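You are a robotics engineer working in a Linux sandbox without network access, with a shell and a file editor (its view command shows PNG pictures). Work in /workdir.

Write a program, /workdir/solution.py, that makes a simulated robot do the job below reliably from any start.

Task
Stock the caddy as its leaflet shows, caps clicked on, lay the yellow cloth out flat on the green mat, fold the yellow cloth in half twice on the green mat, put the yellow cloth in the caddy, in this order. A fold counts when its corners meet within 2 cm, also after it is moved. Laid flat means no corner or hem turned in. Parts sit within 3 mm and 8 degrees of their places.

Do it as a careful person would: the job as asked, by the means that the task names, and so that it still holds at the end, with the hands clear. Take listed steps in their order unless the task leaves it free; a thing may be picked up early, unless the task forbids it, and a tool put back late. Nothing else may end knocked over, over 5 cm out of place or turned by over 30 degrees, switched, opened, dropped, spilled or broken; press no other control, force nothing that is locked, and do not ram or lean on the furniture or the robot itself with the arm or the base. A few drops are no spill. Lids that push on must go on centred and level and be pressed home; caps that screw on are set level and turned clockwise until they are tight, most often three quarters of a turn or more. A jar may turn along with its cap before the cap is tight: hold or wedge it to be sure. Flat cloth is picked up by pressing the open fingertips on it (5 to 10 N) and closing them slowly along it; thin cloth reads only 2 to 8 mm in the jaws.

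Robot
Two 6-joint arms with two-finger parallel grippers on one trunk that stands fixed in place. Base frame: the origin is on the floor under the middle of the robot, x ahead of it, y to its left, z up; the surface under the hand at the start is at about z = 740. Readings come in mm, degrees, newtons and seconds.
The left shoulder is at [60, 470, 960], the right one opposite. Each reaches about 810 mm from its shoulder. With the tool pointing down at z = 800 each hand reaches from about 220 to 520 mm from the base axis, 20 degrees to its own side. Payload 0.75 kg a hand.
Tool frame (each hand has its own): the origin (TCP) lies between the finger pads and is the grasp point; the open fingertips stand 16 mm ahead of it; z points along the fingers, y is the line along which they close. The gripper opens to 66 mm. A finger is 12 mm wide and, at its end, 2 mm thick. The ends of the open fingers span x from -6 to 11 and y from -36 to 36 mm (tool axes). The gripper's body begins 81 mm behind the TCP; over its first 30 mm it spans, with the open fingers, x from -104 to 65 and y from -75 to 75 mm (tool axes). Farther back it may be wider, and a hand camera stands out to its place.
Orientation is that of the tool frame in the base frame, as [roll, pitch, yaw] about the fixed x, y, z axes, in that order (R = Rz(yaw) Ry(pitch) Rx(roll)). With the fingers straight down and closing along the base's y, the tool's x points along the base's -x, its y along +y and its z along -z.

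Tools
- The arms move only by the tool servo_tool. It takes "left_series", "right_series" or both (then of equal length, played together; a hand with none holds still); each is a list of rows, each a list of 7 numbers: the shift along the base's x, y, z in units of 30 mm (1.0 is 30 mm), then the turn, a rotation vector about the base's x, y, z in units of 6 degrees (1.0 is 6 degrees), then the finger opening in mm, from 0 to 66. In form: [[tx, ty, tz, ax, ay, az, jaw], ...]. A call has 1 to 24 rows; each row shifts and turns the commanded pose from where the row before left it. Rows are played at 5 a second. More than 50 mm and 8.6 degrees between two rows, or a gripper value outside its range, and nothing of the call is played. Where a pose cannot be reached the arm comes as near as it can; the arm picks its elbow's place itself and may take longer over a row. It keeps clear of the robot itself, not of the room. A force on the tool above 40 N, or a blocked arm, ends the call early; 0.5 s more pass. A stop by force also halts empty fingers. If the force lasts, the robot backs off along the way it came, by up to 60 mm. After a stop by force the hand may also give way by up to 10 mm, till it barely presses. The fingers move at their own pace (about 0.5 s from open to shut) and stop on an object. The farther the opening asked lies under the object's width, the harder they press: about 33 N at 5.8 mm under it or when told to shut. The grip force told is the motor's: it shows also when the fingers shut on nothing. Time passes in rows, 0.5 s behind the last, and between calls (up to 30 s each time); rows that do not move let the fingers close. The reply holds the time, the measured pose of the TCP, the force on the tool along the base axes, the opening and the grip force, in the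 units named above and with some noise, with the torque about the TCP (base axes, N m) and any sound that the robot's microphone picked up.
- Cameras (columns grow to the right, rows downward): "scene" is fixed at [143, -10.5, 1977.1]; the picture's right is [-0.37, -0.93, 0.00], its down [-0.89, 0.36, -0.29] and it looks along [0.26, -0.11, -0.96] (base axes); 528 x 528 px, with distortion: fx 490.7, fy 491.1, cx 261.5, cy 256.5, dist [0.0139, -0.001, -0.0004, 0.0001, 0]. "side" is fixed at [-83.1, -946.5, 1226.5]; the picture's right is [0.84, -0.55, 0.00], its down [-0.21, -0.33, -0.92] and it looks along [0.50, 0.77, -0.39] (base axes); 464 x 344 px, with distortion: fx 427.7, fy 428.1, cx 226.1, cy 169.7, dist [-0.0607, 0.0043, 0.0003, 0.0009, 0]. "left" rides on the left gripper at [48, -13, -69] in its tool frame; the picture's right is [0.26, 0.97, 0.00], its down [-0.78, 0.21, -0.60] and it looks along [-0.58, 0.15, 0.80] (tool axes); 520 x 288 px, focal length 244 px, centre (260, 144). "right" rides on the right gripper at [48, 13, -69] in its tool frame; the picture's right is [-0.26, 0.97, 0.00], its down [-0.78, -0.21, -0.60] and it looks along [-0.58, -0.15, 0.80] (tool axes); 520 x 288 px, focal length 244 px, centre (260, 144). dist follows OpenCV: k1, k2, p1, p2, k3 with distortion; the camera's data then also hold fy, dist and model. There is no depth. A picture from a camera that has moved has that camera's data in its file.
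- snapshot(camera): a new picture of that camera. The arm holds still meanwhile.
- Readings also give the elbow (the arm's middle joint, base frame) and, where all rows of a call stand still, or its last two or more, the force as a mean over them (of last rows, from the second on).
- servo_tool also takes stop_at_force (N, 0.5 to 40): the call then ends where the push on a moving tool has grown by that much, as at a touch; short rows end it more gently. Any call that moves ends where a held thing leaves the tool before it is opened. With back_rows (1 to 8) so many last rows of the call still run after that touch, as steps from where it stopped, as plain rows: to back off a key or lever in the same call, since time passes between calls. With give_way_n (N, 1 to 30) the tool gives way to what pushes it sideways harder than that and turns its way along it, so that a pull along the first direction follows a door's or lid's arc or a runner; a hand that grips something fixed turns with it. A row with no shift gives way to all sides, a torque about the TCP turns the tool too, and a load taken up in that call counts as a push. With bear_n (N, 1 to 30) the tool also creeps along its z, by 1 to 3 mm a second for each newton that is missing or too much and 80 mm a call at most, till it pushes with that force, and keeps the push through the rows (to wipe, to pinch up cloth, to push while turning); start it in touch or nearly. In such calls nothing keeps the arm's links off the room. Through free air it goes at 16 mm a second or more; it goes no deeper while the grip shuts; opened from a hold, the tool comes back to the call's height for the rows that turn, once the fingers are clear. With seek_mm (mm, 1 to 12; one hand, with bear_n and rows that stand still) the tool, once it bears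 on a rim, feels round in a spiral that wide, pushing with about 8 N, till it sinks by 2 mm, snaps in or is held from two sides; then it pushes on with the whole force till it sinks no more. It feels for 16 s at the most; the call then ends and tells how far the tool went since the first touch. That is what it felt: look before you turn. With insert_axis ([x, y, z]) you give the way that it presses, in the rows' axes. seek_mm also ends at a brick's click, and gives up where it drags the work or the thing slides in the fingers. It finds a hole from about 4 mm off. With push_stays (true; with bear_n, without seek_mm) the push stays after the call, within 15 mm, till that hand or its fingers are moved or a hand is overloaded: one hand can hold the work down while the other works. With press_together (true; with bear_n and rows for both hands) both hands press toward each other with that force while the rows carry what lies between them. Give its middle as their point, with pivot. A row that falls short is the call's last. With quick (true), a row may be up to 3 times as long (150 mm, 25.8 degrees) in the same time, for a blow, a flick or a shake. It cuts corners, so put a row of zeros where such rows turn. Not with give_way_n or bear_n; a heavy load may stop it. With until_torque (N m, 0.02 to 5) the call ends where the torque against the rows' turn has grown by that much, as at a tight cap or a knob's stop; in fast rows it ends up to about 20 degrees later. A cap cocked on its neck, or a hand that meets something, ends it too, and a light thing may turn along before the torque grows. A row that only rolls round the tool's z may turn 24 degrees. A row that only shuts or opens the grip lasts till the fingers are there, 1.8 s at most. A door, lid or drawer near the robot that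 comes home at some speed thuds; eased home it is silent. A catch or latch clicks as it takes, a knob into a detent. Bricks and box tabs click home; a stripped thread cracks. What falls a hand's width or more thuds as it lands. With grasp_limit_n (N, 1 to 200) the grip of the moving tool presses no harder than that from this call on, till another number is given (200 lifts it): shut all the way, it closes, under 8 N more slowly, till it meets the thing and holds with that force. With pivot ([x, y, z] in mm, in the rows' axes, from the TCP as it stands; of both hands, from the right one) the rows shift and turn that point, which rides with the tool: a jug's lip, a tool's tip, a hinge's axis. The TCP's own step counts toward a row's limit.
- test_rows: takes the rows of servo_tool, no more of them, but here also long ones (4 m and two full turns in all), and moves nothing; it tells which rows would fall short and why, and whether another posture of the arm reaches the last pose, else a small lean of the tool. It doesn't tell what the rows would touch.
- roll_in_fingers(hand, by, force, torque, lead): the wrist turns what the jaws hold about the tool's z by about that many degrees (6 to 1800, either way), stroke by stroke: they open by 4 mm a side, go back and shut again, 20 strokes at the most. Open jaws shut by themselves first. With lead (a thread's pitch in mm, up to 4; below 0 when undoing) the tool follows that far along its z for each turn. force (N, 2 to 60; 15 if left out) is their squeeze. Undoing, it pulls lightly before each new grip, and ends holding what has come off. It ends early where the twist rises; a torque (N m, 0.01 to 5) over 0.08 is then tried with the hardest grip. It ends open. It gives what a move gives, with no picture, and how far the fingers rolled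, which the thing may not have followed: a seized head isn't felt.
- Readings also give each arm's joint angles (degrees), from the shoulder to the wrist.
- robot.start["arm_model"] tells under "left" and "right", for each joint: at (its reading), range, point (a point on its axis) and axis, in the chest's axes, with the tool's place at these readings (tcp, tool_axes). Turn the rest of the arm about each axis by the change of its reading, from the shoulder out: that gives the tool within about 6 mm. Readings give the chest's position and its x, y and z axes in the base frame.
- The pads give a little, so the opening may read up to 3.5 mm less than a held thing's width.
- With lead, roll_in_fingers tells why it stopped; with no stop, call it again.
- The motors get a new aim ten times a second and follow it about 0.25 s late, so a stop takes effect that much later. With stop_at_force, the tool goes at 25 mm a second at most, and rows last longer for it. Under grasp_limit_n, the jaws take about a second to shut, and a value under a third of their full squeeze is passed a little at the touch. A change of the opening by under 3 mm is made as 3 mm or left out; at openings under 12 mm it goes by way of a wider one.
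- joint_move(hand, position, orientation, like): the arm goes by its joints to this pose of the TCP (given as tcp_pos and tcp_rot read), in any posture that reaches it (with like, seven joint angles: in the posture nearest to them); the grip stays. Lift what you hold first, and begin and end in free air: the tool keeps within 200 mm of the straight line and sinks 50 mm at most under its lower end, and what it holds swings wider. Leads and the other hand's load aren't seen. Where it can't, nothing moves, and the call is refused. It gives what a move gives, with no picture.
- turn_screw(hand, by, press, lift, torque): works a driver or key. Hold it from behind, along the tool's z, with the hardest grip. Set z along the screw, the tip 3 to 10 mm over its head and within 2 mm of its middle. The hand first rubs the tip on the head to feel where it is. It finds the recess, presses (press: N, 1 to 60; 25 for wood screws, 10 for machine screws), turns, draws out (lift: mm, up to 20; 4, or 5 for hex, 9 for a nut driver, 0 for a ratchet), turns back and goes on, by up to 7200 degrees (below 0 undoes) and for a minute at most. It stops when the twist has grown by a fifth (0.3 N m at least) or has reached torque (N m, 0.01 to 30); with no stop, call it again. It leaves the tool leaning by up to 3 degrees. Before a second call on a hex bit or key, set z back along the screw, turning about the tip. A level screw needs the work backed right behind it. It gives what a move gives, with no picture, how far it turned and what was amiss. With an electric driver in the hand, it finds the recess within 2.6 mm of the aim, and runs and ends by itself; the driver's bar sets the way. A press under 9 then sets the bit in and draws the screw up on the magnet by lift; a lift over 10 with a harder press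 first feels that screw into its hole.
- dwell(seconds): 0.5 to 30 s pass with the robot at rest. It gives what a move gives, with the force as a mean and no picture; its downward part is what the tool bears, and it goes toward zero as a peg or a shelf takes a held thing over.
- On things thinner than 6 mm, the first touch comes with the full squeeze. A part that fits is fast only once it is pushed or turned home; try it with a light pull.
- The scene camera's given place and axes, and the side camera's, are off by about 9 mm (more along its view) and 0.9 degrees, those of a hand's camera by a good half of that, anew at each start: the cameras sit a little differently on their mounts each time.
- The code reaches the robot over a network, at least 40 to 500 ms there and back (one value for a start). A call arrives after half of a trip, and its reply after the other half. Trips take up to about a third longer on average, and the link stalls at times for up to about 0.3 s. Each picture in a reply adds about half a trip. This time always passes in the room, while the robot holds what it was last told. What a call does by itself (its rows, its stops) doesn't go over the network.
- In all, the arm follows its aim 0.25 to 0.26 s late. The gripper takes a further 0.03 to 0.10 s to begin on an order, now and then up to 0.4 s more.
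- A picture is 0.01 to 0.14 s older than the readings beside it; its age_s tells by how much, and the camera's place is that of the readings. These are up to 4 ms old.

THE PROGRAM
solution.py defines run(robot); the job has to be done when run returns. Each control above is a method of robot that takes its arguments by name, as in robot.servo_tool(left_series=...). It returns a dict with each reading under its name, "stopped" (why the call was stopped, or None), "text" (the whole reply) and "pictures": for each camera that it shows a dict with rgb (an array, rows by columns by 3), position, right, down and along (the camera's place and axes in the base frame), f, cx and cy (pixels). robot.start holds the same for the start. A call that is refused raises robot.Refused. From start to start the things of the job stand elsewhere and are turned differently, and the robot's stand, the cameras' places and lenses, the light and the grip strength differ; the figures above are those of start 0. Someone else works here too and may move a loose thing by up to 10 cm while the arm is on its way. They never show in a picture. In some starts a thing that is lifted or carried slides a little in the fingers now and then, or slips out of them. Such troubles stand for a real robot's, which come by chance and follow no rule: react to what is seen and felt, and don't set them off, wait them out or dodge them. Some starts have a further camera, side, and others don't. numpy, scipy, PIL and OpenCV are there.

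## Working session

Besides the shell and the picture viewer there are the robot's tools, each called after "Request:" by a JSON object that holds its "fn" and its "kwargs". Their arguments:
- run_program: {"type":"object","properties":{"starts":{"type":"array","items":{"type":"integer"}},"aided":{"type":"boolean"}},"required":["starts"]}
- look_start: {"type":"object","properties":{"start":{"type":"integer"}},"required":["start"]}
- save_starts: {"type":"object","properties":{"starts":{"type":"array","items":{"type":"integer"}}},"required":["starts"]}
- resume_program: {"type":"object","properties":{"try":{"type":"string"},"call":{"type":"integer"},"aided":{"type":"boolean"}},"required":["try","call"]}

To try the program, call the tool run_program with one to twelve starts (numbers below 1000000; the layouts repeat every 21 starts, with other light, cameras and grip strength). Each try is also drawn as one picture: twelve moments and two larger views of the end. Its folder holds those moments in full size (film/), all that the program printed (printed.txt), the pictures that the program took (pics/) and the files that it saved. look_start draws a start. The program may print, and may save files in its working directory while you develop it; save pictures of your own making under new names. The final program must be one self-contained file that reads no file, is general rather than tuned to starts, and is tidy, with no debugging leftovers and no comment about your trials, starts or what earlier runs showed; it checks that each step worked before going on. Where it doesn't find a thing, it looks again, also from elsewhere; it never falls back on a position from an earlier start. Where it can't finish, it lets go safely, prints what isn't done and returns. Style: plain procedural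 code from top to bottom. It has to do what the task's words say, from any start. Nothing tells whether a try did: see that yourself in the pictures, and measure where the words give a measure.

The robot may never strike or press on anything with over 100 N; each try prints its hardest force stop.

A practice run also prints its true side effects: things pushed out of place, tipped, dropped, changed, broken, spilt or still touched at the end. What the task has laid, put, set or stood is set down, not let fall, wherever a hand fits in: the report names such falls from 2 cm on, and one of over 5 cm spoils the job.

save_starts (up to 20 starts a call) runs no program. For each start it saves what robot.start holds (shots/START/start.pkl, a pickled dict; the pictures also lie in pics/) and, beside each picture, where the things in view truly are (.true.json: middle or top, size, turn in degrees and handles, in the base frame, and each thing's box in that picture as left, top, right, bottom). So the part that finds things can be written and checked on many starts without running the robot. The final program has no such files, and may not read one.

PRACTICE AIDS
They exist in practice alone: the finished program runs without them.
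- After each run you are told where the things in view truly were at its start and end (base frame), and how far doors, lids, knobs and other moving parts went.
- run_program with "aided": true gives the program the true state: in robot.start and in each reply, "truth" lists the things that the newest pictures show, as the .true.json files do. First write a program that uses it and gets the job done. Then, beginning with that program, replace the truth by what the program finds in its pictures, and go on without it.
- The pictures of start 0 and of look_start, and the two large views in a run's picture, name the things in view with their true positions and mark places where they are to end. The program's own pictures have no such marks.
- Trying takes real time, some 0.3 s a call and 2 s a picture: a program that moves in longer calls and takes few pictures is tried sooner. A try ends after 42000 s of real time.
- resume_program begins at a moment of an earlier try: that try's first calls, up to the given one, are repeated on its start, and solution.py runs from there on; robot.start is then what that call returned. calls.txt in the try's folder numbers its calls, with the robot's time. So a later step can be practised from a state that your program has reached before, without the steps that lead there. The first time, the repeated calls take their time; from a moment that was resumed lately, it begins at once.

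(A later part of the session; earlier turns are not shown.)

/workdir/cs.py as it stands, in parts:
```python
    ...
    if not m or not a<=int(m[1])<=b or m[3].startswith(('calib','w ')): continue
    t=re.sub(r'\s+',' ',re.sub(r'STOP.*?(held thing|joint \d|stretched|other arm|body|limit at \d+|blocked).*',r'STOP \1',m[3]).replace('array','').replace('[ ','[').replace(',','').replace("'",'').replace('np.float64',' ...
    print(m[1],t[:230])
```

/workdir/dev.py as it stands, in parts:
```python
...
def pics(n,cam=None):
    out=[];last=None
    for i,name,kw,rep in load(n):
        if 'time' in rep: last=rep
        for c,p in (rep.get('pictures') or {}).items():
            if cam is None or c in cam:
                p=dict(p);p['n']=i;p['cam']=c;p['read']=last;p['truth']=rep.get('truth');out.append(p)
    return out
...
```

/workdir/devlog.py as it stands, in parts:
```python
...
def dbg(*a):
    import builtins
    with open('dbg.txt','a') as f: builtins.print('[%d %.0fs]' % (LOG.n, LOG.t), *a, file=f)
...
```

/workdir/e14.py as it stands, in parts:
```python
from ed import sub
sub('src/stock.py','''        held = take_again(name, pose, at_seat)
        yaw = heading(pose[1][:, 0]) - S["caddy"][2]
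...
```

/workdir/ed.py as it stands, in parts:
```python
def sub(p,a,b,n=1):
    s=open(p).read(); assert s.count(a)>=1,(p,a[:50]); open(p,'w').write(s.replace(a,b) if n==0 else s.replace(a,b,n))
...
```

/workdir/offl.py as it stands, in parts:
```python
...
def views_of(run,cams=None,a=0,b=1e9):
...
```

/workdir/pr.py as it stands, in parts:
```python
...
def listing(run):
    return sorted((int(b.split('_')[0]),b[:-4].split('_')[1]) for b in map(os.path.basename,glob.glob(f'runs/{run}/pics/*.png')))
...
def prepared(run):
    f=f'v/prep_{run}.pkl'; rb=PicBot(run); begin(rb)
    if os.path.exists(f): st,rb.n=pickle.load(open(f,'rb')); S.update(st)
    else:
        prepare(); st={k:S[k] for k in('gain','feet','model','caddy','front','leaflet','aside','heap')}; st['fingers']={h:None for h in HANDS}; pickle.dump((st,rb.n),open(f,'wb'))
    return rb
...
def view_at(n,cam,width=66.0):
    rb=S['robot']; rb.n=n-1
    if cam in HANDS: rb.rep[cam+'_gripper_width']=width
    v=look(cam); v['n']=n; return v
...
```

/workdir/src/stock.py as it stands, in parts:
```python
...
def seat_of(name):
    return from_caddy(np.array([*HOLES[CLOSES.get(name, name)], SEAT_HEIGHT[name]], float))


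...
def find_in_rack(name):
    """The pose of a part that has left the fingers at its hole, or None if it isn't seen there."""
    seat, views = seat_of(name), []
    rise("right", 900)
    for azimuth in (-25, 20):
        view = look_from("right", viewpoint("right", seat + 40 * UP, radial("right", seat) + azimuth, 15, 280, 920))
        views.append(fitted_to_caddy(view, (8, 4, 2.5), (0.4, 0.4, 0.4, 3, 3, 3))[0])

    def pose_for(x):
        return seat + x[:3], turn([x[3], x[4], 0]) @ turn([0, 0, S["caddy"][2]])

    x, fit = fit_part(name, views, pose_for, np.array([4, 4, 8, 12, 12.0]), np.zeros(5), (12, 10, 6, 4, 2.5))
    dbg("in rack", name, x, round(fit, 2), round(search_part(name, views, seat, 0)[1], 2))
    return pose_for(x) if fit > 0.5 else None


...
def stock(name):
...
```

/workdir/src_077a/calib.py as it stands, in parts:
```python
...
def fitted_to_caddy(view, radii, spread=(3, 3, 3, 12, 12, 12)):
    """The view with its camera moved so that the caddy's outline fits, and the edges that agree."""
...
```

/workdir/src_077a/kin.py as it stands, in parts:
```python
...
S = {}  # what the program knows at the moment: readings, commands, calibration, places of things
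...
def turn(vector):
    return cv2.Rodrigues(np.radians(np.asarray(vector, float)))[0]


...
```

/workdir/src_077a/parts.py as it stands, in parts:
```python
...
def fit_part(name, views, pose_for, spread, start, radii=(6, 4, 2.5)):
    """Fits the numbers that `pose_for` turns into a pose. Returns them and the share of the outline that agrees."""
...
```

```bash
cd /workdir && cat offl.py | head -60; cat build.py | head -70
```

```text
# offline helpers: load the source modules without a robot
from dev import *
import os
def dbg(*a):
    if not QUIET: print(*a)
QUIET=True
for m in ('kin','cam','motion','calib','survey','parts','stock','cloth','fold','main'):
    if os.path.exists(f'/workdir/src/{m}.py'): exec(open(f'/workdir/src/{m}.py').read())
class FakeRobot:
    Refused=RuntimeError
    def __init__(s,start): s.start=start
    def snapshot(s,camera): return {'pictures':{camera:s.pic}}
def view_of(p):
    S['reading']=p['read'];S['robot'].pic=p
    v=look(p['cam']);v['n']=p['n'];v['truth']=p.get('truth');return v
def fresh(run):
    L=load(run);begin(FakeRobot(L[0][3]));return L
def dots(im,px,c=(255,0,255),r=1):
    for u in np.reshape(px,(-1,2)):
        if abs(u).max()<2000: cv2.circle(im,(int(u[0]*16),int(u[1]*16)),int(r*16),c,-1,cv2.LINE_AA,4)
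    return im
def views_of(run,cams=None,a=0,b=1e9):
    L=fresh(run);st=[]
    with open(run+'/state.pkl','rb') as f:
        while True:
            try: st.append(pickle.load(f))
            except EOFError: break
    rb=S['robot'];S.update(st[-1][1][0]);S['robot']=rb;S.setdefault('aside',{})
    return [view_of(p) for p in pics(run,cams) if a<=p['n']<=b and p['read'] is not None],st[-1][1][1]

def on_plane(view, pixels, z):
    d = rays(view, pixels)
    return view["t"] + d * (z - view["t"][2]) / np.minimum(d[..., 2:], -1e-3)

def rays(view, pixels):
    seen = (np.asarray(pixels, float) - view["centre"]) / view["f"]
    xy = seen
    for _ in range(4):
        r2 = (xy**2).sum(-1, keepdims=True)
        xy = seen / (1 + view["k"][0] * r2 + view["k"][1] * r2**2)
    d = np.concatenate([xy, np.ones_like(xy[..., :1])], -1) @ view["R"].T
    return d / np.linalg.norm(d, axis=-1, keepdims=True)


import sys,pickle,base64
args=sys.argv[1:];extra=''
if '--resume' in args:
    i=args.index('--resume');rest=args[i+1:];args=args[:i];sts=[]
    for run,n in zip(rest[::2],map(int,rest[1::2])):
        with open(f'/workdir/runs/{run}/state.pkl','rb') as f:
            while True:
                try: k,v=pickle.load(f)
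                except EOFError: break
                if k<=n: st=v
        sts.append((float([l for l in open(f'/workdir/runs/{run}/calls.txt') if l.split()[0]==str(n)][0].split()[1]),st))
    extra=f'\n_STATE={base64.b64encode(pickle.dumps(sts))!r}\n'
s=''.join(open(f).read()+'\n' for f in args)+extra+open('/workdir/devlog.py').read()
compile(s,'solution.py','exec')
open('/workdir/solution.py','w').write(s)
```

```bash
cd /workdir && cat > t150.py <<'E'
from pr import *
import re
def fits(name,views):
    seat=seat_of(name); views=[fitted_to_caddy(v,(8,4,2.5),(0.4,0.4,0.4,3,3,3))[0] for v in views]
    pf=lambda x:(seat+x[:3],turn([x[3],x[4],0])@turn([0,0,S['caddy'][2]]))
    return [fit_part(name,views,pf,np.array([4,4,8,12,12.0]),np.zeros(5),r) for r in ((4,2.5),(12,10,6,4,2.5))]
k=sys.argv[1]
if k=='lean':
    prepared('073_start141'); rb=S['robot']; rb.run='078_start141'; rb.L=[l for l in listing(rb.run) if l[0]>0]
    ns=[n for n,c in rb.L if c=='right' and n>188][:2] or [n for n,c in rb.L if c=='right'][:2]; print(rb.L[:6],ns)
    print([(x,round(f,2)) for x,f in fits('puffer',[view_at(n,'right') for n in ns])])
else:
    run='runs/079_start'+k; V,_=views_of(run,['right']); P=pics(run,['right'])
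    L=[l for l in open(run+'/dbg.txt') if 'in rack' in l]
    for l in L:
        n=int(l[1:].split()[0]); name=l.split('in rack ')[1].split()[0]
        vs=[v for v in V if v['n']<=n][-2:]
        print(k,name,[(x,round(f,2)) for x,f in fits(name,vs)])
E
(python3 t150.py lean; for k in 129 130 133 134 141 144; do python3 t150.py $k > v/t150_$k.txt 2>&1 & done; wait; cat v/t150_*.txt) | sed 's/array//g; s/np.float64//g'
```

```text
[(222, 'right'), (226, 'right'), (228, 'right'), (238, 'left'), (241, 'left'), (242, 'right')] [222, 226]
[(([ 3.1, -0.9,  0.9, -2.2, -6.6]), (0.16)), (([  1.7,   1.8,  23.2,  -7.9, -23.4]), (0.3))]
129 bottle [(([ 2.2,  1.6, -0.9,  0.3, -1. ]), (0.74)), (([ 2.1,  1.7, -0.9,  0.3, -0.9]), (0.74))]
129 tube [(([  3.1,   1.1,   8.5,   2.7, -10.2]), (0.27)), (([ 10. ,  -0.4,   4.1,   1.1, -15.6]), (0.32))]
129 tube [(([-1. ,  0.7, -0.9, -0. ,  1. ]), (0.7)), (([  8.2,   0.1,  12.5,   0.3, -14.1]), (0.58))]
129 brush [(([-1.2, -0.6, -1.2, -0.7,  1.6]), (0.69)), (([-1.2, -0.5, -1.2, -0.6,  1.6]), (0.68))]
129 puffer [(([-0.2,  0.9, -5.5, -0.2,  5.4]), (0.06)), (([  3.7,  -5.9, -29.4,  -6.3,  19.4]), (0.29))]
129 puffer [(([ 0.5, -0. , -0.5,  0.3,  0.1]), (0.78)), (([ 0.4, -0. , -0.5,  0.3,  0.2]), (0.8))]
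130 bottle [(([ 1.2,  0.7, -0.4,  0.4, -1.4]), (0.77)), (([ 1.2,  0.5, -0.3,  0.1, -1.6]), (0.77))]
130 tube [(([ 1.6, -0.4, -0. , -1.6, -6.1]), (0.33)), (([  8.1,  -1.2,  15.6,  -0.2, -20.3]), (0.4))]
130 tube [(([-0.7, -0.7, -1.7, -0.6,  1.2]), (0.66)), (([  7.6,  -0.9,  14.6,  -1.4, -16. ]), (0.58))]
130 brush [(([-2.8, -0.3, -0.4, -0.3,  1.3]), (0.65)), (([-2.7, -0.4, -0.4, -0.3,  1.1]), (0.66))]
130 puffer [(([ 0.9,  0.1, -7.1,  0.1,  1.4]), (0.17)), (([ -0.5,  -1.6, -18.4,  -0.3,  -0.8]), (0.26))]
130 puffer [(([-1. ,  0. , -0.1, -0. ,  0.4]), (0.78)), (([-1.3,  0.1, -0.2,  0. ,  0.5]), (0.78))]
133 bottle [(([ 1.1,  0.4,  0.5,  0.5, -1.6]), (0.74)), (([ 1.3,  0.3,  0.6,  0.4, -1.8]), (0.73))]
133 tube [(([-3.2,  2.3, -2.9,  2. ,  3.1]), (0.2)), (([ 3.3,  2.3,  1. ,  5.2, -8.8]), (0.25))]
133 tube [(([-2.2,  0.3, -1.2,  0.1,  2.2]), (0.67)), (([  3.4,  -0.1,  19. ,  -1.8, -13.6]), (0.61))]
133 brush [(([-3.6, -0.7, -0.3, -1.1,  1.9]), (0.62)), (([-3.6, -0.7, -0.4, -1. ,  2. ]), (0.6))]
133 puffer [(([ 0.2, -7.5, -1.6, -7.7,  2.8]), (0.07)), (([ -6.2,  -8.4, -20.9,  -5.4,  31.8]), (0.27))]
133 puffer [(([-2.1,  0.6, -0. ,  0.2,  0.2]), (0.78)), (([-2.2,  0.5, -0. ,  0.2,  0.4]), (0.78))]
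134 bottle [(([ 2.6,  1. , -1. ,  0.4, -1. ]), (0.79)), (([ 2.5,  1. , -1. ,  0.4, -1. ]), (0.8))]
134 tube [(([ 3.3,  0.5, -2.2,  0.7, -5.5]), (0.34)), (([  4.2,   0.5,  19.6,   1.4, -21.7]), (0.44))]
134 tube [(([-0.7,  0. , -0.8, -0.2,  0.9]), (0.69)), (([  6.9,  -1.1,  13. ,  -3.1, -14.5]), (0.59))]
134 brush [(([-0.3, -0.1, -0.8, -0.4,  1. ]), (0.76)), (([-0.2, -0.3, -0.9, -0.5,  1.1]), (0.77))]
134 puffer [(([-2.1, -1.3, -0.2, -1.8,  6.9]), (0.21)), (([ -5.4,  -6. , -12.6,  -9.6,  -1.7]), (0.32))]
134 puffer [(([-0.5,  0.2,  0.3,  0.1,  0.6]), (0.76)), (([-0.4,  0.2,  0.4,  0.1,  0.5]), (0.75))]
141 bottle [(([ 1.7,  1.4, -1. ,  0.3, -0.9]), (0.75)), (([ 1.8,  1.4, -1. ,  0.2, -1. ]), (0.74))]
141 tube [(([ 2.9,  0.8,  1.4,  2.5, -6.2]), (0.31)), (([  4.9,   1.3,  -1.9,   3.5, -10.9]), (0.29))]
141 tube [(([-0.4,  0.8, -0.7,  0.1,  0.4]), (0.7)), (([  2.9,   0.7,  19.9,  -1.1, -13.4]), (0.65))]
141 brush [(([-0.8, -0.2, -0.7, -0.1,  0.5]), (0.65)), (([-0.9, -0.1, -0.8,  0.1,  0.7]), (0.64))]
141 puffer [(([-2.9,  1.1, -5. ,  0.9,  2.3]), (0.19)), (([  0.8,  -5.4, -19.7,  -2.8,  -3.6]), (0.34))]
141 puffer [(([-0.6,  0. , -0.3,  0.1,  0.9]), (0.75)), (([-0.7,  0. , -0.3,  0.1,  1. ]), (0.75))]
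144 bottle [(([ 3.3,  1.1, -1.4,  0.3, -1.2]), (0.76)), (([ 3.2,  1.1, -1.4,  0.3, -1.1]), (0.77))]
144 tube [(([-1.2,  0.2, -6.1,  1. ,  5.7]), (0.28)), (([ -8. ,  -3.4, -17.8,  -5.3,  15.1]), (0.31))]
144 tube [(([-0.5,  1.1, -0.3,  0.6,  0.5]), (0.65)), (([ 1.5,  0.9, 20.2,  1. , -6.6]), (0.65))]
144 brush [(([-0.5, -0.4, -1.4,  0.1,  1.2]), (0.72)), (([-0.4, -0.6, -1.4,  0. ,  1.1]), (0.72))]
144 puffer [(([-0. , -0. , -4.8, -1.2,  2.3]), (0.13)), (([ -3.8,  -7. , -12.1,  -0.9, -11.8]), (0.22))]
144 puffer [(([-0.5,  0.1, -0.5,  0.2,  0. ]), (0.77)), (([-0.7,  0.1, -0.4,  0.2,  0.1]), (0.77))]
```

```bash
cd /workdir && cat > e15.py <<'E'
from ed import sub
sub('src/stock.py','''    x, fit = fit_part(name, views, pose_for, np.array([4, 4, 8, 12, 12.0]), np.zeros(5), (12, 10, 6, 4, 2.5))
''','''    close, wide = [fit_part(name, views, pose_for, np.array([4, 4, 8, 12, 12.0]), np.zeros(5), radii)
                   for radii in ((4, 2.5), (12, 10, 6, 4, 2.5))]
    x, fit = wide if wide[1] > close[1] + 0.08 else close
''')
E
grep -q "close, wide" src/stock.py || python3 e15.py
sed -i "s/ns=\[n for n,c in rb.L if c=='right' and n>188\]\[:2\]/ns=[226,228]/" t150.py && python3 t150.py lean | sed 's/array//g; s/np.float64//g'
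grep -n "PATIENCE" src/*.py; sed -n '/^def find_in_rack/,/^def parts_out_of_place/p' src/stock.py; head -5 solution.py | cut -c1-150
```

```text
[(222, 'right'), (226, 'right'), (228, 'right'), (238, 'left'), (241, 'left'), (242, 'right')] [226, 228]
[(([ 2.2,  0.5, -1.2,  0.3, -1.4]), (0.21)), (([  0. ,  -1.8,  14. , -13. ,   8.4]), (0.81))]
src/fold.py:4:PATIENCE = 7000.0  # seconds after which nothing is begun anew
src/fold.py:13:    return np.interp(elapsed() / PATIENCE, (0.3, 0.88, 1), (0, 2.5, 16))
src/fold.py:292:        if elapsed() > 1.05 * PATIENCE:
src/fold.py:573:        if elapsed() > 0.93 * PATIENCE:
def find_in_rack(name):
    """The pose of a part that has left the fingers at its hole, or None if it isn't seen there."""
    seat, views = seat_of(name), []
    rise("right", 900)
    for azimuth in (-25, 20):
        view = look_from("right", viewpoint("right", seat + 40 * UP, radial("right", seat) + azimuth, 15, 280, 920))
        views.append(fitted_to_caddy(view, (8, 4, 2.5), (0.4, 0.4, 0.4, 3, 3, 3))[0])

    def pose_for(x):
        return seat + x[:3], turn([x[3], x[4], 0]) @ turn([0, 0, S["caddy"][2]])

    close, wide = [fit_part(name, views, pose_for, np.array([4, 4, 8, 12, 12.0]), np.zeros(5), radii)
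                   for radii in ((4, 2.5), (12, 10, 6, 4, 2.5))]
    x, fit = wide if wide[1] > close[1] + 0.08 else close
    dbg("in rack", name, x, round(fit, 2), round(search_part(name, views, seat, 0)[1], 2))
    return pose_for(x) if fit > 0.5 else None


def take_again(name, pose, axes):
    """Takes a part that is caught in the rack, with the tool turned to these axes. Returns how it lies in the fingers."""
    grip = pose_with(PAD, pose[0] + GRIP_HEIGHT[name] * pose[1][:, 2], axes)
    swing({"right": (at(grip[0], 910), axes)}, grip_width(name) + 14)
    descend("right", grip, (30, 12, 0))
    still(["right"], [0], grasp_limit_n=GRIP_FORCE[name])
    p, R = tool_pose("right")
    return (pose[0] - p) @ R, R.T @ pose[1]


def set_part(name, held, yaw):
    """Carries the held part to its seat and sets it in. True if it is in.

    A part that leaves the fingers and is caught in the rack is taken again. One that will not go in is stood back."""
    foot, axes = held_pose(held)
    at_seat = upright_at(name, held, yaw, np.zeros(3))[1]
    S["feet"].pop(name)
    for _ in range(3):
        carry_height(held)
        held, seated = seat_part(name, held, yaw)
        if seated:
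            release(name)
            return True
        swing({"left": PARKED["left"]})
        if reading("right", "gripper_width") > 4:
            break
        pose = find_in_rack(name) if name in HOLES else None
        if pose is None or is_seated(name, pose, 6):
            return pose is not None
        held = take_again(name, (pose[0], pose[1] @ turn([0, 0, yaw])), at_seat)
    carry_height(held)
    descend("right", tool_for(held, at(foot, TABLE), heading(axes[:, 0])), (CARRY_HEIGHT, 30, 10, 0))
    release(name)
    return False


def stock(name):
    for attempt in range(6):
        rise("right", 890)
        if attempt or name not in S["feet"]:
            look_round(attempt)
        got = name in S["feet"] and pick_part(name, attempt)
        done = got and set_part(name, *got)
        swing({"left": PARKED["left"]})
        if done:
            S["seated"].append(name)
            print(f"The {name} is in its place.")
            return
    raise Stuck(f"the {name} could not be put in its place")


def parts_out_of_place():
from itertools import product

import numpy as np
import cv2
from scipy import ndimage
```

```bash
cd /workdir && for r in 066 068 069 073; do for d in runs/${r}_start*; do echo "$d $(tail -1 $d/calls.txt | cut -d' ' -f1,2) $(stat -c %y $d/solution.py | cut -c12-19) $(stat -c %y $d/calls.txt | cut -c12-19)"; done | sort -k3 -n | tail -4; done; nproc
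```

```text
runs/066_start111 1021 1579.2 11:17:34 00:00:00
runs/066_start110 984 1648.1 11:17:34 00:00:00
runs/066_start103 1143 1914.0 11:16:48 00:00:00
runs/066_start114 1327 2110.2 11:16:48 00:00:00
runs/068_start126 943 1637.9 18:44:25 00:00:00
runs/068_start117 1096 1643.5 18:43:58 00:00:00
runs/068_start116 1042 1677.7 18:43:57 00:00:00
runs/068_start118 889 1684.8 18:43:58 00:00:00
runs/069_start137 1210 1910.7 19:46:57 00:00:00
runs/069_start128 1161 2232.6 19:46:57 00:00:00
runs/069_start133 1328 2358.5 19:47:37 00:00:00
runs/069_start132 2457 3997.7 19:46:51 00:00:00
runs/073_start144 1408 2776.1 22:04:15 00:00:00
runs/073_start143 1882 2990.2 22:03:47 00:00:00
runs/073_start149 2601 4264.2 22:04:20 00:00:00
runs/073_start145 3785 6042.9 22:03:47 00:00:00
2
```

```bash
cd /workdir && sed -i 's/^PATIENCE = 7000.0/PATIENCE = 6000.0/' src/fold.py && sed -i 's/return pose_for(x) if fit > 0.5 else None/return pose_for(x) if fit > 0.55 else None/' src/stock.py && python3 strip.py solution.py && python3 lint.py solution.py && python3 t129.py 2>&1 | tail -8; cp solution.py sol_080.py; rm -rf src_080; cp -r src src_080
grep -nE "dbg|# dev|true_off|truth|open\(|pickle" solution.py | head; wc -l solution.py; awk 'length>125' solution.py | wc -l; diff sol_073.py solution.py | head -170
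python3 - <<'E'
import glob,collections
d=collections.defaultdict(list)
for r in ('066','068','069','073'):
    for f in glob.glob(f'/workdir/runs/{r}_start*/calls.txt'):
        s=int(f.split('start')[1].split('/')[0]); d[s%21].append(round(float(open(f).read().strip().split('\n')[-1].split()[1])))
for k in sorted(d): print(k,d[k],end='; ')
E
```

```text
2450 lines; longest 128
unused ['run']
duplicates []
The top corner shows 10 mm within the pad's outline; 28 mm will do from there.
Fold 2 is askew; its edges are straight within 5 mm.
   real lag inf
The top corner shows 10 mm within the pad's outline; 20 mm will do from there.
   real lag inf
The top corner shows 10 mm within the pad's outline; 28 mm will do from there.
The caddy is stocked, and the cloth lies folded in it.
10.63013744354248
2449 solution.py
6
939a940
> ENTRY_TILT = {"puffer": 6}  # degrees by which a soft part leans outwards as it enters its hole
1012a1014
>         entering = lean - ENTRY_TILT.get(name, 0)
1016c1018
<             azimuth = min(range(-45, 91, 15), key=lambda a: grip_cost(name, seat, a, lean, grip_width(name) + 6, 50))
---
>             azimuth = min(range(-45, 91, 15), key=lambda a: grip_cost(name, seat, a, entering, grip_width(name) + 6, 50))
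1019c1021
<                    + grip_cost(name, seat, place, lean, width + 6, 50), lean, pick, place, width)
---
>                    + grip_cost(name, seat, place, entering, width + 6, 50), lean, pick, place, width)
1299,1302c1301,1311
<     A part for the rack lands a little short and slides outwards until it sinks in; a cap comes straight down."""
<     depth, short = ENTRY_HEIGHT[name] - SEAT_HEIGHT[name], 0 if name in CLOSES else -2.5
<     S["sounds"] = ""
<     lead_foot(name, steer, (short - 2, -1, 6))
---
>     A part for the rack lands a little short and slides outwards until it sinks in; a cap comes straight down.
>     A soft part would swivel in the fingers rather than slide on the rim, so it is tilted and dips in edge first."""
>     mouth, axes = mouth_of(name)
>     depth, lean = ENTRY_HEIGHT[name] - SEAT_HEIGHT[name], ENTRY_TILT.get(name, 0)
>     if lean:
>         slide_in = [(-3.5, 0, -1), (-2, 0, -2), (-0.5, 0, -3), (1, 0, -4), (1, 0, -5.5)]
>     else:
>         slide_in = [(x * (name in HOLES), 0, z) for x, z in ((-2.5, -2), (-1.25, -3.5), (0, -5))]
>     short, dip, S["sounds"] = slide_in[0][0], lean / 4, ""
>     go("right", pose_with(steer[0], mouth + axes @ [short - 2, -1, 6 + dip], turn(lean * axes[:, 1]) @ tool_pose("right")[1]),
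>        step=9, rest=1)
1304,1305c1313,1314
<         off = lead_foot(name, steer, (short, 0, 2))
<         if off[2] > EARLY:
---
>         off = lead_foot(name, steer, (short, 0, 2 + dip))
>         if off[2] > EARLY + dip:
1309c1318
<     off = lead_foot(name, steer, (short, 0, -2), (short / 2, 0, -3.5), (0, 0, -5))
---
>     off = lead_foot(name, steer, *slide_in)
1317a1327,1328
>         if lean and off[2] > -0.45 * depth:
>             return False
1351,1354c1362,1364
< def is_seated(name, steer):
<     foot, axes = held_pose(steer)
<     off = foot - seat_of(name)
<     return np.linalg.norm(off[:2]) < 5.5 and off[2] < 11 and tilt(axes) < 8
---
> def is_seated(name, pose, highest):
>     off = pose[0] - seat_of(name)
>     return np.linalg.norm(off[:2]) < 5.5 and off[2] < highest and tilt(pose[1]) < 8
1383c1393
<             seated = fit > 0.3 and is_seated(name, steer)
---
>             seated = fit > 0.25 and is_seated(name, held_pose(steer), 11)
1397a1408,1434
> def find_in_rack(name):
>     """The pose of a part that has left the fingers at its hole, or None if it isn't seen there."""
>     seat, views = seat_of(name), []
>     rise("right", 900)
>     for azimuth in (-25, 20):
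>         view = look_from("right", viewpoint("right", seat + 40 * UP, radial("right", seat) + azimuth, 15, 280, 920))
>         views.append(fitted_to_caddy(view, (8, 4, 2.5), (0.4, 0.4, 0.4, 3, 3, 3))[0])
> 
>     def pose_for(x):
>         return seat + x[:3], turn([x[3], x[4], 0]) @ turn([0, 0, S["caddy"][2]])
> 
>     close, wide = [fit_part(name, views, pose_for, np.array([4, 4, 8, 12, 12.0]), np.zeros(5), radii)
>                    for radii in ((4, 2.5), (12, 10, 6, 4, 2.5))]
>     x, fit = wide if wide[1] > close[1] + 0.08 else close
>     return pose_for(x) if fit > 0.55 else None
> 
> 
> def take_again(name, pose, axes):
>     """Takes a part that is caught in the rack, with the tool turned to these axes. Returns how it lies in the fingers."""
>     grip = pose_with(PAD, pose[0] + GRIP_HEIGHT[name] * pose[1][:, 2], axes)
>     swing({"right": (at(grip[0], 910), axes)}, grip_width(name) + 14)
>     descend("right", grip, (30, 12, 0))
>     still(["right"], [0], grasp_limit_n=GRIP_FORCE[name])
>     p, R = tool_pose("right")
>     return (pose[0] - p) @ R, R.T @ pose[1]
> 
> 
1399c1436,1438
<     """Carries the held part to its seat and sets it in. If it will not go in, it is stood back where it was."""
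---
>     """Carries the held part to its seat and sets it in. True if it is in.
> 
>     A part that leaves the fingers and is caught in the rack is taken again. One that will not go in is stood back."""
1400a1440
>     at_seat = upright_at(name, held, yaw, np.zeros(3))[1]
1402,1408c1442
<     carry_height(held)
<     held, seated = seat_part(name, held, yaw)
<     if seated:
<         release(name)
<         S["seated"].append(name)
<     elif reading("right", "gripper_width") > 4:
<         swing({"left": PARKED["left"]})
---
>     for _ in range(3):
1410,1413c1444,1458
<         pose = tool_for(held, at(foot, TABLE), heading(axes[:, 0]))
<         descend("right", pose, (CARRY_HEIGHT, 30, 10, 0))
<         release(name)
<     return seated
---
>         held, seated = seat_part(name, held, yaw)
>         if seated:
>             release(name)
>             return True
>         swing({"left": PARKED["left"]})
>         if reading("right", "gripper_width") > 4:
>             break
>         pose = find_in_rack(name) if name in HOLES else None
>         if pose is None or is_seated(name, pose, 6):
>             return pose is not None
>         held = take_again(name, (pose[0], pose[1] @ turn([0, 0, yaw])), at_seat)
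>     carry_height(held)
>     descend("right", tool_for(held, at(foot, TABLE), heading(axes[:, 0])), (CARRY_HEIGHT, 30, 10, 0))
>     release(name)
>     return False
1424a1470
>             S["seated"].append(name)
0 [858, 1638, 1056]; 1 [1013, 754, 1037]; 2 [1379, 2233, 4264]; 3 [1013, 893, 2205]; 4 [920, 720]; 5 [1648, 1463]; 6 [1579, 3998]; 7 [831, 2358]; 8 [1375, 644]; 9 [2110, 1208]; 10 [1558, 328]; 11 [1678, 1911]; 12 [1644, 1878]; 13 [1685, 1362]; 14 [1578, 1844]; 15 [1293, 352]; 16 [1587, 1358]; 17 [1241, 2990]; 18 [1634, 2776]; 19 [1914, 1216, 6043]; 20 [816, 1439, 775]; 
```

Request:
{"fn": "run_program", "kwargs": {"starts": [151]}}

```text
start 151: the program ran to its end; ended at 4623 s after 2859 calls; force stops 0; side effects: none; picture: runs/080_start151/film.png
truly, at the start (base frame, mm): blue spray bottle middle [310.0, -375.0, 793.0], turned -63.0 degrees; swab tube middle [398.0, -416.0, 781.0], turned -2.0 degrees; yellow dusting brush middle [303.0, -288.0, 785.0], turned -65.0 degrees; red air puffer middle [411.0, -2.0, 796.0], turned -20.0 degrees; orange spray cap middle [307.0, -137.0, 752.0], turned -124.0 degrees; green swab lid middle [477.0, -122.0, 748.0], turned -169.0 degrees; yellow cloth middle [511.0, -10.0, 758.0], its own corners [[455.0, 13.0, 743.0], [451.0, -64.0, 746.0], [619.0, -68.0, 741.0], [525.0, 52.0, 741.0]], 24% lying open; green mat top [574.0, 16.0, 740.0], turned -90.0 degrees; caddy top [471.0, -260.0, 744.0], turned -90.0 degrees; white cleaning caddy middle [500.0, -260.0, 754.0], turned -90.0 degrees; brass thumb nut middle [357.0, -570.0, 750.0], turned -90.0 degrees; burnt processor middle [262.0, -583.0, 755.0], turned -90.0 degrees; pink chip rest middle [262.0, -583.0, 746.0], turned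 -90.0 degrees
truly, at the end (base frame, mm): blue spray bottle middle [601.0, -190.0, 797.0], turned 3.0 degrees; swab tube middle [601.0, -237.0, 785.0], turned 77.0 degrees; yellow dusting brush middle [601.0, -280.0, 789.0], turned -88.0 degrees; red air puffer middle [601.0, -327.0, 800.0], turned -28.0 degrees; orange spray cap middle [601.0, -190.0, 842.0], turned 154.0 degrees; green swab lid middle [601.0, -237.0, 824.0], turned 180.0 degrees; yellow cloth middle [479.0, -274.0, 749.0], its own corners [[559.0, -217.0, 745.0], [558.0, -214.0, 745.0], [558.0, -222.0, 758.0], [539.0, -204.0, 754.0]], 26% lying open; green mat top [574.0, 16.0, 740.0], turned -90.0 degrees; caddy top [470.0, -260.0, 744.0], turned -90.0 degrees; brass thumb nut middle [357.0, -570.0, 750.0], turned -90.0 degrees; finned aluminium block middle [447.0, -598.0, 757.0], turned -86.0 degrees; brass thumb nut middle [357.0, -626.0, 750.0], turned -90.0 degrees; burnt processor middle [262.0, -583.0, 755.0], turned -90.0 degrees; pink chip rest middle [262.0, -583.0, 746.0], turned -90.0 degrees; white cleaning caddy middle [499.0, -260.0, 754.0], turned -90.0 degrees; white data lead middle [392.0, 722.0, 743.0]
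m within the pad's outline; 28 mm will do from there.
Fold 2 lies flush; its edges are straight within 6 mm.
The top corner shows 23 mm within the pad's outline; 20 mm will do from there.
The cloth is laid out anew.
The cloth lies flat, with its corners within 7 mm of a square's.
Fold 1 lies flush; its edges are straight within 6 mm.
Fold 2 is askew; its edges are straight within 33 mm.
The cloth is laid out anew.
The cloth lies flat, with its corners within 7 mm of a square's.
Fold 1 lies flush; its edges are straight within 6 mm.
Fold 2 is askew; its edges are straight within 7 mm.
The cloth is laid out anew.
The cloth lies flat, with its corners within 5 mm of a square's.
Fold 1 lies flush; its edges are straight within 5 mm.
Fold 1 lies flush; its edges are straight within 4 mm.
Fold 2 is askew; its edges are straight within 15 mm.
The cloth is laid out anew.
The cloth lies flat, with its corners within 4 mm of a square's.
Fold 1 lies flush; its edges are straight within 5 mm.
Fold 2 lies flush; its edges are straight within 8 mm.
The top corner shows 22 mm within the pad's outline; 21 mm will do from there.
The cloth is laid out anew.
The cloth lies flat, with its corners within 5 mm of a square's.
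Fold 1 lies flush; its edges are straight within 6 mm.
Fold 2 is askew; its edges are straight within 9 mm.
The cloth is laid out anew.
The cloth lies flat, with its corners within 6 mm of a square's.
Fold 1 lies flush; its edges are straight within 7 mm.
Fold 2 lies flush; its edges are straight within 12 mm.
The top corner shows 23 mm within the pad's outline; 22 mm will do from there.
The cloth is laid out anew.
The cloth lies flat, with its corners within 6 mm of a square's.
Fold 1 lies flush; its edges are straight within 5 mm.
Fold 1 lies flush; its edges are straight within 7 mm.
Fold 2 is askew; its edges are straight within 10 mm.
The cloth is laid out anew.
The cloth lies flat, with its corners within 4 mm of a square's.
Fold 1 lies flush; its edges are straight within 9 mm.
Fold 2 lies flush; its edges are straight within 8 mm.
The top corner shows 20 mm within the pad's outline; 22 mm will do from there.
The top corner shows 22 mm within the pad's outline; 34 mm will do from there.
Fold 2 lies flush; its edges are straight within 6 mm.
The top corner shows 17 mm within the pad's outline; 22 mm will do from there.
The top corner shows 18 mm within the pad's outline; 34 mm will do from there.
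The caddy is stocked, and the cloth lies folded in it.
```

```bash
cd /workdir && ls runs/080_start151/pics/*.png | xargs -n1 basename | sort -n | tail -16 | tr '\n' ' '; cat src/fold.py | sed -n 1,40p; sed -n '/^def peer_at/,$p' src/fold.py
```

```text
2830_left.png 2831_right.png 2834_left.png 2842_scene.png 2855_scene.png 2857_left.png 2858_right.png 2862_left.png 2867_left.png 2871_right.png 2886_scene.png 2888_left.png 2889_right.png 2893_right.png 2898_right.png 2901_right.png 
# ---------------------------------------------------------------- spreading the cloth

PATIENCE = 6000.0  # seconds after which nothing is begun anew


def elapsed():
    return S["reading"]["time"] - S["robot"].start["time"]


def leeway():
    """How many mm more of a flaw are put up with as the time runs out."""
    return np.interp(elapsed() / PATIENCE, (0.3, 0.88, 1), (0, 2.5, 16))


def top_grips(hand, depth, tip, margin):
    """Pinches near a tip with both fingers well on the cloth, which take its top layer: cost, azimuth and pose of each."""
    places, grips = tip + grid(*[np.arange(-99, 100, 3)] * 2, 0), []
    for azimuth in radial(hand, tip) + np.arange(-120, 121, 15):
        ends = [side * PINCH_OPENING / 2 * towards(azimuth + 90) for side in (-1, 1)]
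        costs = np.linalg.norm(places - tip, axis=1) + sum(4 * np.maximum(0, margin - depth(places + end)) for end in ends)
        for lean in range(0, 41, 10):
            pose = tip_pose(places[costs.argmin()], azimuth, lean)
            grips.append((effort(hand, pose) + lean / 4 + (costs.min() - 45) / 3, azimuth, pose))
    return [grip for grip in grips if grip[0] < 100]


def tip_costs(outline):
    """The outline's tips: index, cost, and how nearly each lies at a place that was held last (0 to 1)."""
    return [(i, cost + 25 * (outline[i, 0] < S["front"] + 6),
             max((ramp(np.linalg.norm((outline[i] - place)[:2]), 105, 75) for place in S["held"]), default=0))
            for i, cost in tips_of(outline)]


def likely_hems(outline, area):
    """Pairs of tips, the likeliest ends of a hem first: cost and both indices.

    On a cloth that is nearly open, a short side is a hem with a fold across it, and holding that would keep the fold."""
    tips, pairs, per_mm_short = tip_costs(outline), [], 0.15 + 0.65 * ramp(area, 0.62, 0.72)
    for a, cost_a, stale_a in tips:
```

View /workdir/runs/080_start151/film.png

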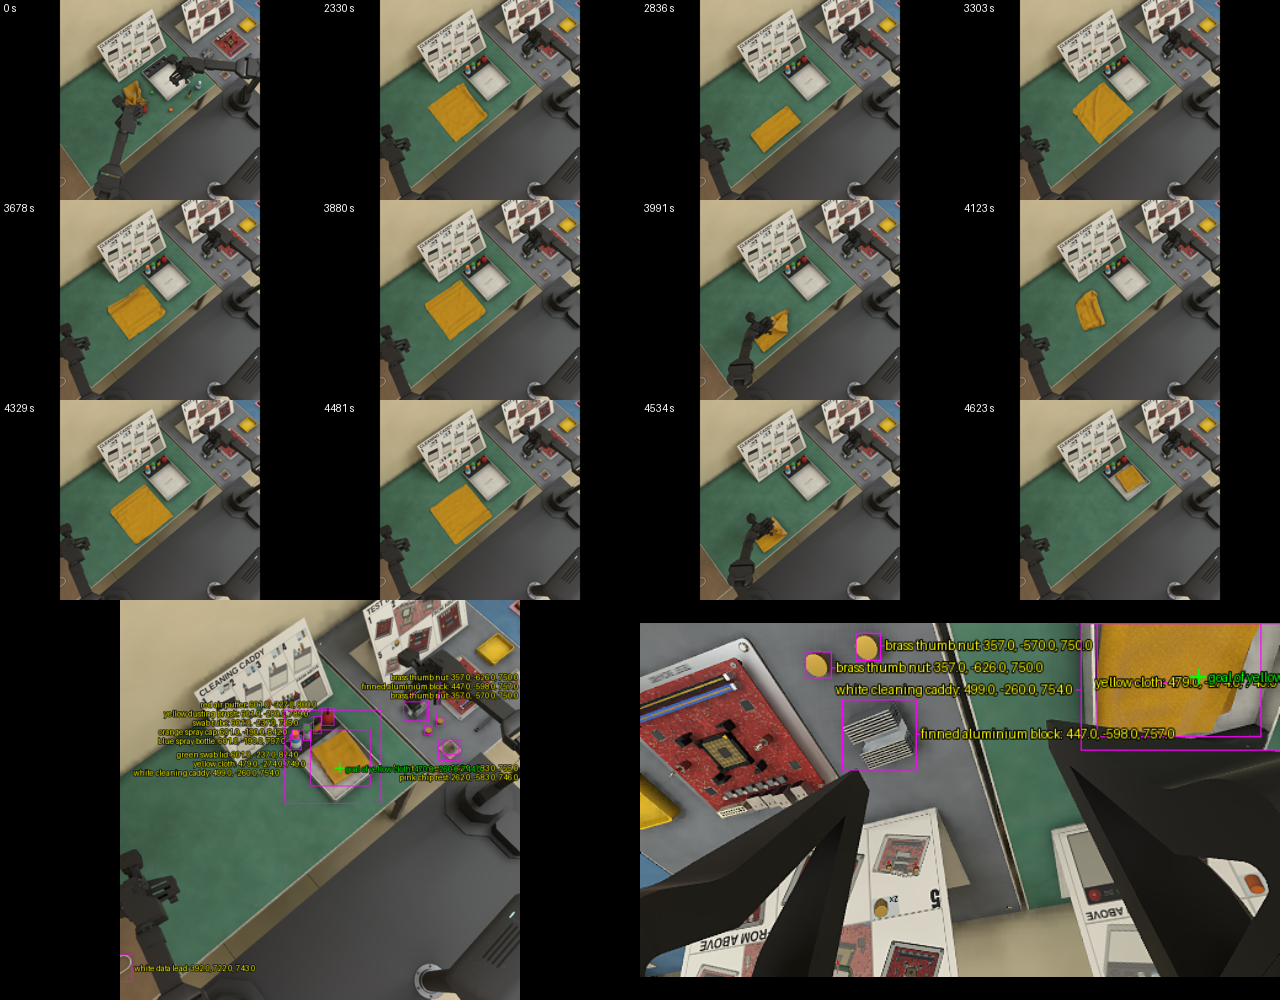

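```bash
cd /workdir && python3 - <<'E'
import cv2,numpy as np
fs=['2862_left','2867_left','2893_right','2898_right','2889_right','2901_right']
ims=[]
for f in fs:
    im=cv2.resize(cv2.imread(f'runs/080_start151/pics/{f}.png'),None,fx=1.5,fy=1.5,interpolation=cv2.INTER_CUBIC); cv2.putText(im,f,(5,18),0,0.6,(0,0,255),2); ims.append(im)
cv2.imwrite('v/mg.png',np.vstack([np.hstack(ims[i:i+2]) for i in (0,2,4)]))
E
grep -n "^def " src/fold.py | sed -n 18,60p; sed -n '/^def judge_fold/,$p' src/fold.py | head -5; sed -n 395,575p src/fold.py
```

```text
217:def lift_and_lay(views, middle, chart, one_handed, turn_over):
236:def out_of_square(corners):
240:def over_caddy(place):
244:def trails_on_mat(chart):
249:def follow_caddy(view):
257:def take_out_of_caddy(middle, attempt):
270:def spread_cloth():
324:def side_of(corners, azimuth):
331:def into_caddy(view):
338:def overshoot(corners):
346:def top_layer_lag(corners, slope):
365:def corners_meet(corners, allowance):
376:def see_folded(folds):
394:def ready(poses, opening, corners, views):
400:def fold_first(corners, views):
428:def end_grip(end, along):
439:def take_end(pose, along):
450:def pat(corner, inward):
458:def fold_second(corners, views):
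491:def tilted(azimuth, tilt):
496:def scoop(corners, views):
520:def draw_into_caddy(views):
539:def lies_in_caddy(corners):
543:def put_in_caddy(corners, views):
547:def again_until(step, seen, look_again):
556:def see_pad():
562:def lies_neatly_in_caddy():
567:def stow_cloth():
    """Brings these hands over their poses. True if they have got there and the cloth still lies where it was seen."""
    swing({hand: PARKED[hand] for hand in HANDS if hand not in poses})
    return hover(poses, opening) and not has_moved(views, corners.mean(0), poses)


def fold_first(corners, views):
    """Pinches the middles of both side hems, so that the halves hang together, and lays them down. True if laid."""
    poses = {}
    for hand, side in LEFTWARD.items():
        edge, inward = side_of(corners, 90 * side)
        place = edge + 14 * inward + 0.7 * towards(0)
        poses[hand] = tip_pose(place, heading(inward), stance(hand, [place], heading(inward), GRIPPER)[1])
    if not ready(poses, PINCH_OPENING, corners, views):
        return False
    if not pinch(poses):
        let_go(HANDS)
        return False
    line, yaw, half = held_line()
    end = at([S["front"] + 48, max(0.4 * S["front"] + 16, S["caddy"][1] + 290)], TABLE)
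    way = [line_poses(place, 0, half + 1, {hand: turn([0, -tilt, 0]) @ LEVEL_HOLD[hand] for hand in HANDS})
           for place, tilt in trail(end, towards(180), 125, 20, 70)]
    level = {hand: turn(yaw * UP) @ LEVEL_HOLD[hand] for hand in HANDS}
    laid = (carry([line_poses(line + height * UP, yaw, half + 1, level) for height in (80, 165)] + way[:1], 24)
            and carry(way[1:], 20) and all(holds(hand) for hand in HANDS))
    shots()
    if laid:
        S["held"] = [tip_of(hand) for hand in HANDS]
        let_go(HANDS)
    else:
        set_down(HANDS)
    return laid


def end_grip(end, along):
    """For the left hand's pinch across the middle of the strip's end: its cost, its lean and its pose.

    The inner finger stands on the cloth, and a slight tilt brings the outer one down on the mat."""
    across = np.cross(along, UP)
    place = end + 18 * along + 6 * across
    cost, lean = min((lean + effort("left", tip_pose(place, heading(across), lean)), lean) for lean in range(0, 36, 5))
    p, R = tip_pose(place + 2 * UP, heading(across), lean)
    return cost, lean, pose_with(FINGERTIP, p + R @ FINGERTIP, turn(4.5 * across) @ R)


def take_end(pose, along):
    """Pins both layers with the inner finger and sweeps their hems up against it with the outer one. True if they are held."""
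    if touch_down({"left": pose}, 2):
        shift_with_fingers("left", 20 * along - UP, np.arange(SHUT, END_OPENING - 3, 4)[::-1], grasp_limit_n=200)
        still(["left"], [SHUT] * 2)
        dbg("pinch", [("left", tip_of("left"), reading("left", "gripper_width"))])
    if not holds("left"):
        let_go(["left"])
    return holds("left")


def pat(corner, inward):
    """Presses the hems beside a corner of the pad together with the left hand's open fingertips."""
    poses = {"left": tip_pose(corner + 14 * inward + 47 * np.cross(UP, -inward) + 4 * UP, heading(inward), 0)}
    if hover(poses, OPEN):
        touch_down(poses, 6)
    lift_off(poses)


def fold_second(corners, views):
    """Takes the strip's right end by both hems and turns it over onto the left end. True if turned."""
    (end, along), far = side_of(corners, -90), side_of(corners, 90)[0]
    across = np.cross(along, UP)
    cost, lean, pose = end_grip(end, along)
    if cost > 150 or not ready({"left": pose}, END_OPENING, corners, views) or not take_end(pose, along):
        return False
    start = at(tip_of("left"), TABLE)
    goal = far - 27.5 * along + ((start - end) @ across + 4) * across
    report("pinched"); dbg("  lean", lean, "tip", (start - end).round(1), "end", end.round(), "far", far.round())
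    # Too much lean would bring the tilted hand in line with the forearm, where the wrist cannot follow.
    arc = [carried("left", start + share * (goal - start) + height * UP,
                   turn(-tilt * across) @ turn(max(0, lean - 8) * min(1, 3 * share) * along) @ pose[1])
           for share, height, tilt in ((0.08, 40, 10), (0.28, 72, 25), (0.5, 80, 40), (0.72, 66, 50), (0.9, 38, 50),
                                       (1, 20, 50))]
    bared = np.array([end + a * along + b * across for a in range(10, 46, 5) for b in range(-55, 56, 10)])
    both = go("left", *arc[:3], step=18) and holds("left") and shows_cloth(bared) < 0.15
    report("mid"); dbg("  left behind", shows_cloth(bared))
    if not (both and go("left", *arc[3:], step=18) and go("left", arc[-1]) and holds("left")):
        dbg("fold: back")
        go("left", *arc[2::-1], shifted(pose, 14 * UP), step=18)
        let_go(["left"])
        return False
    shots(); report("over"); dbg("  tip", tip_of("left"), tip_of("left") - goal)
    shift_with_fingers("left", -20 * tool_pose("left")[1][:, 1], (11, 21, 31, 41))
    go("left", shifted(tool_pose("left"), 55 * along), step=12)
    lift_off(["left"])
    shots(); report("open")
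    S["lower corner"], S["held"] = (max(corners, key=lambda corner: corner @ (across + along)), along), []
    pat(S["lower corner"][0], -along)
    return True


def tilted(azimuth, tilt):
    """Fingers one above the other, tilted from straight down towards an azimuth, with the motor to the right of it."""
    return turn(tilt * towards(azimuth - 90)) @ tool_frame(azimuth - 90, 0)


def scoop(corners, views):
    """Slips the right hand's lower finger just under the folded edge and takes all four layers. True if it holds them."""
    edge, inward = side_of(corners, -90)
    lower = FINGERTIP + [0, -SCOOP_OPENING / 2, 0]
    S["askew"] = min(range(0, -33, -8), key=lambda by: -by / 3 + effort(
        "right", pose_with(lower, edge + 12 * inward, tilted(heading(inward) + by, 50))))
    R = tilted(heading(inward) + S["askew"], 50)
    poses = {"right": pose_with(lower, edge - 10 * inward, R)}
    p = poses["right"][0]
    dbg("  scoop", S["askew"], strain("right", shifted(poses["right"], 20 * inward)), wrist_span("right", poses["right"]), clearance(GRIPPER @ R.T + p))
    if clearance(GRIPPER @ R.T + p) < 4 or not ready(poses, SCOOP_OPENING, corners, views):
        return False
    for bite in (6.5, 11) if touch_down(poses, 3) else ():
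        for _ in range(2):
            p, R = tool_pose("right")
            go("right", (p + (edge + bite * inward - p - R @ lower) * [1, 1, 0], R), step=8, push=-0.5 * UP)
        dbg("  scooped", tool_pose("right")[0] + tool_pose("right")[1] @ lower - edge)
        if close_on_cloth(poses) and reading("right", "gripper_width") > 3.1:
            return True
        still(poses, np.linspace(12, SCOOP_OPENING, 4))
    let_go(poses)
    return False


def draw_into_caddy(views):
    """Trails the held pad over the caddy's wall and lays it on the floor inside. True if it was held to the end."""
    follow_caddy(views[0])
    tip, azimuth = tip_of("right"), S["caddy"][2] + 90
    stations = [(tip - 25 * towards(azimuth) + 20 * UP, 50)] + [
        (from_caddy(np.array([TRAY_MIDDLE[0], y, height])), tilt)
        for y, height, tilt in ((min(to_caddy(tip)[1] - 110, 150), 72, 48), (10, 72, 42), (-25, 58, 36), (-52, 38, 30),
                                (-64, 24, 30))]
    way = [carried("right", place, turn(-10 * towards(azimuth) * (i > 1)) @ tilted(azimuth + S["askew"], tilt))
           for i, (place, tilt) in enumerate(stations)]
    done = go("right", *way[:2], step=20) and go("right", *way[2:], step=16) and holds("right")
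    shots(); report("laid"); dbg("  tip", to_caddy(tip_of("right")))
    if done:
        let_go(["right"], 24)
    else:
        set_down(["right"])
    return done


def lies_in_caddy(corners):
    return (np.abs(to_caddy(corners) - TRAY_MIDDLE)[:, :2] < TRAY_HALF + 5).all()


def put_in_caddy(corners, views):
    return lies_in_caddy(corners) or scoop(corners, views) and draw_into_caddy(views)


def again_until(step, seen, look_again):
    """Tries a step on the cloth as it was seen, and while it fails, on the cloth as it is seen anew. True if it worked."""
    for _ in range(3):
        if not seen or step(*seen):
            return bool(seen)
        seen = look_again()
    return False


def see_pad():
    """As `see_folded` for the twice folded cloth, whose corners must also meet."""
    seen = see_folded(2)
    return seen if seen and corners_meet(seen[0], min(leeway(), 2) if lies_in_caddy(seen[0]) else leeway()) else None


def lies_neatly_in_caddy():
    seen = see_pad()
    return bool(seen) and lies_in_caddy(seen[0])


def stow_cloth():
    """Lays the cloth flat, folds it twice and puts it in the caddy; begins anew if a fold turns out askew."""
    while not (again_until(fold_first, spread_cloth(), spread_cloth)
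               and again_until(fold_second, see_folded(1), lambda: see_folded(1))
               and again_until(put_in_caddy, see_pad(), see_pad)
               and lies_neatly_in_caddy()):
        if elapsed() > 0.93 * PATIENCE:
            raise Stuck("the cloth could not be folded with its corners meeting and put in the caddy")
        print("The cloth is laid out anew.")
```

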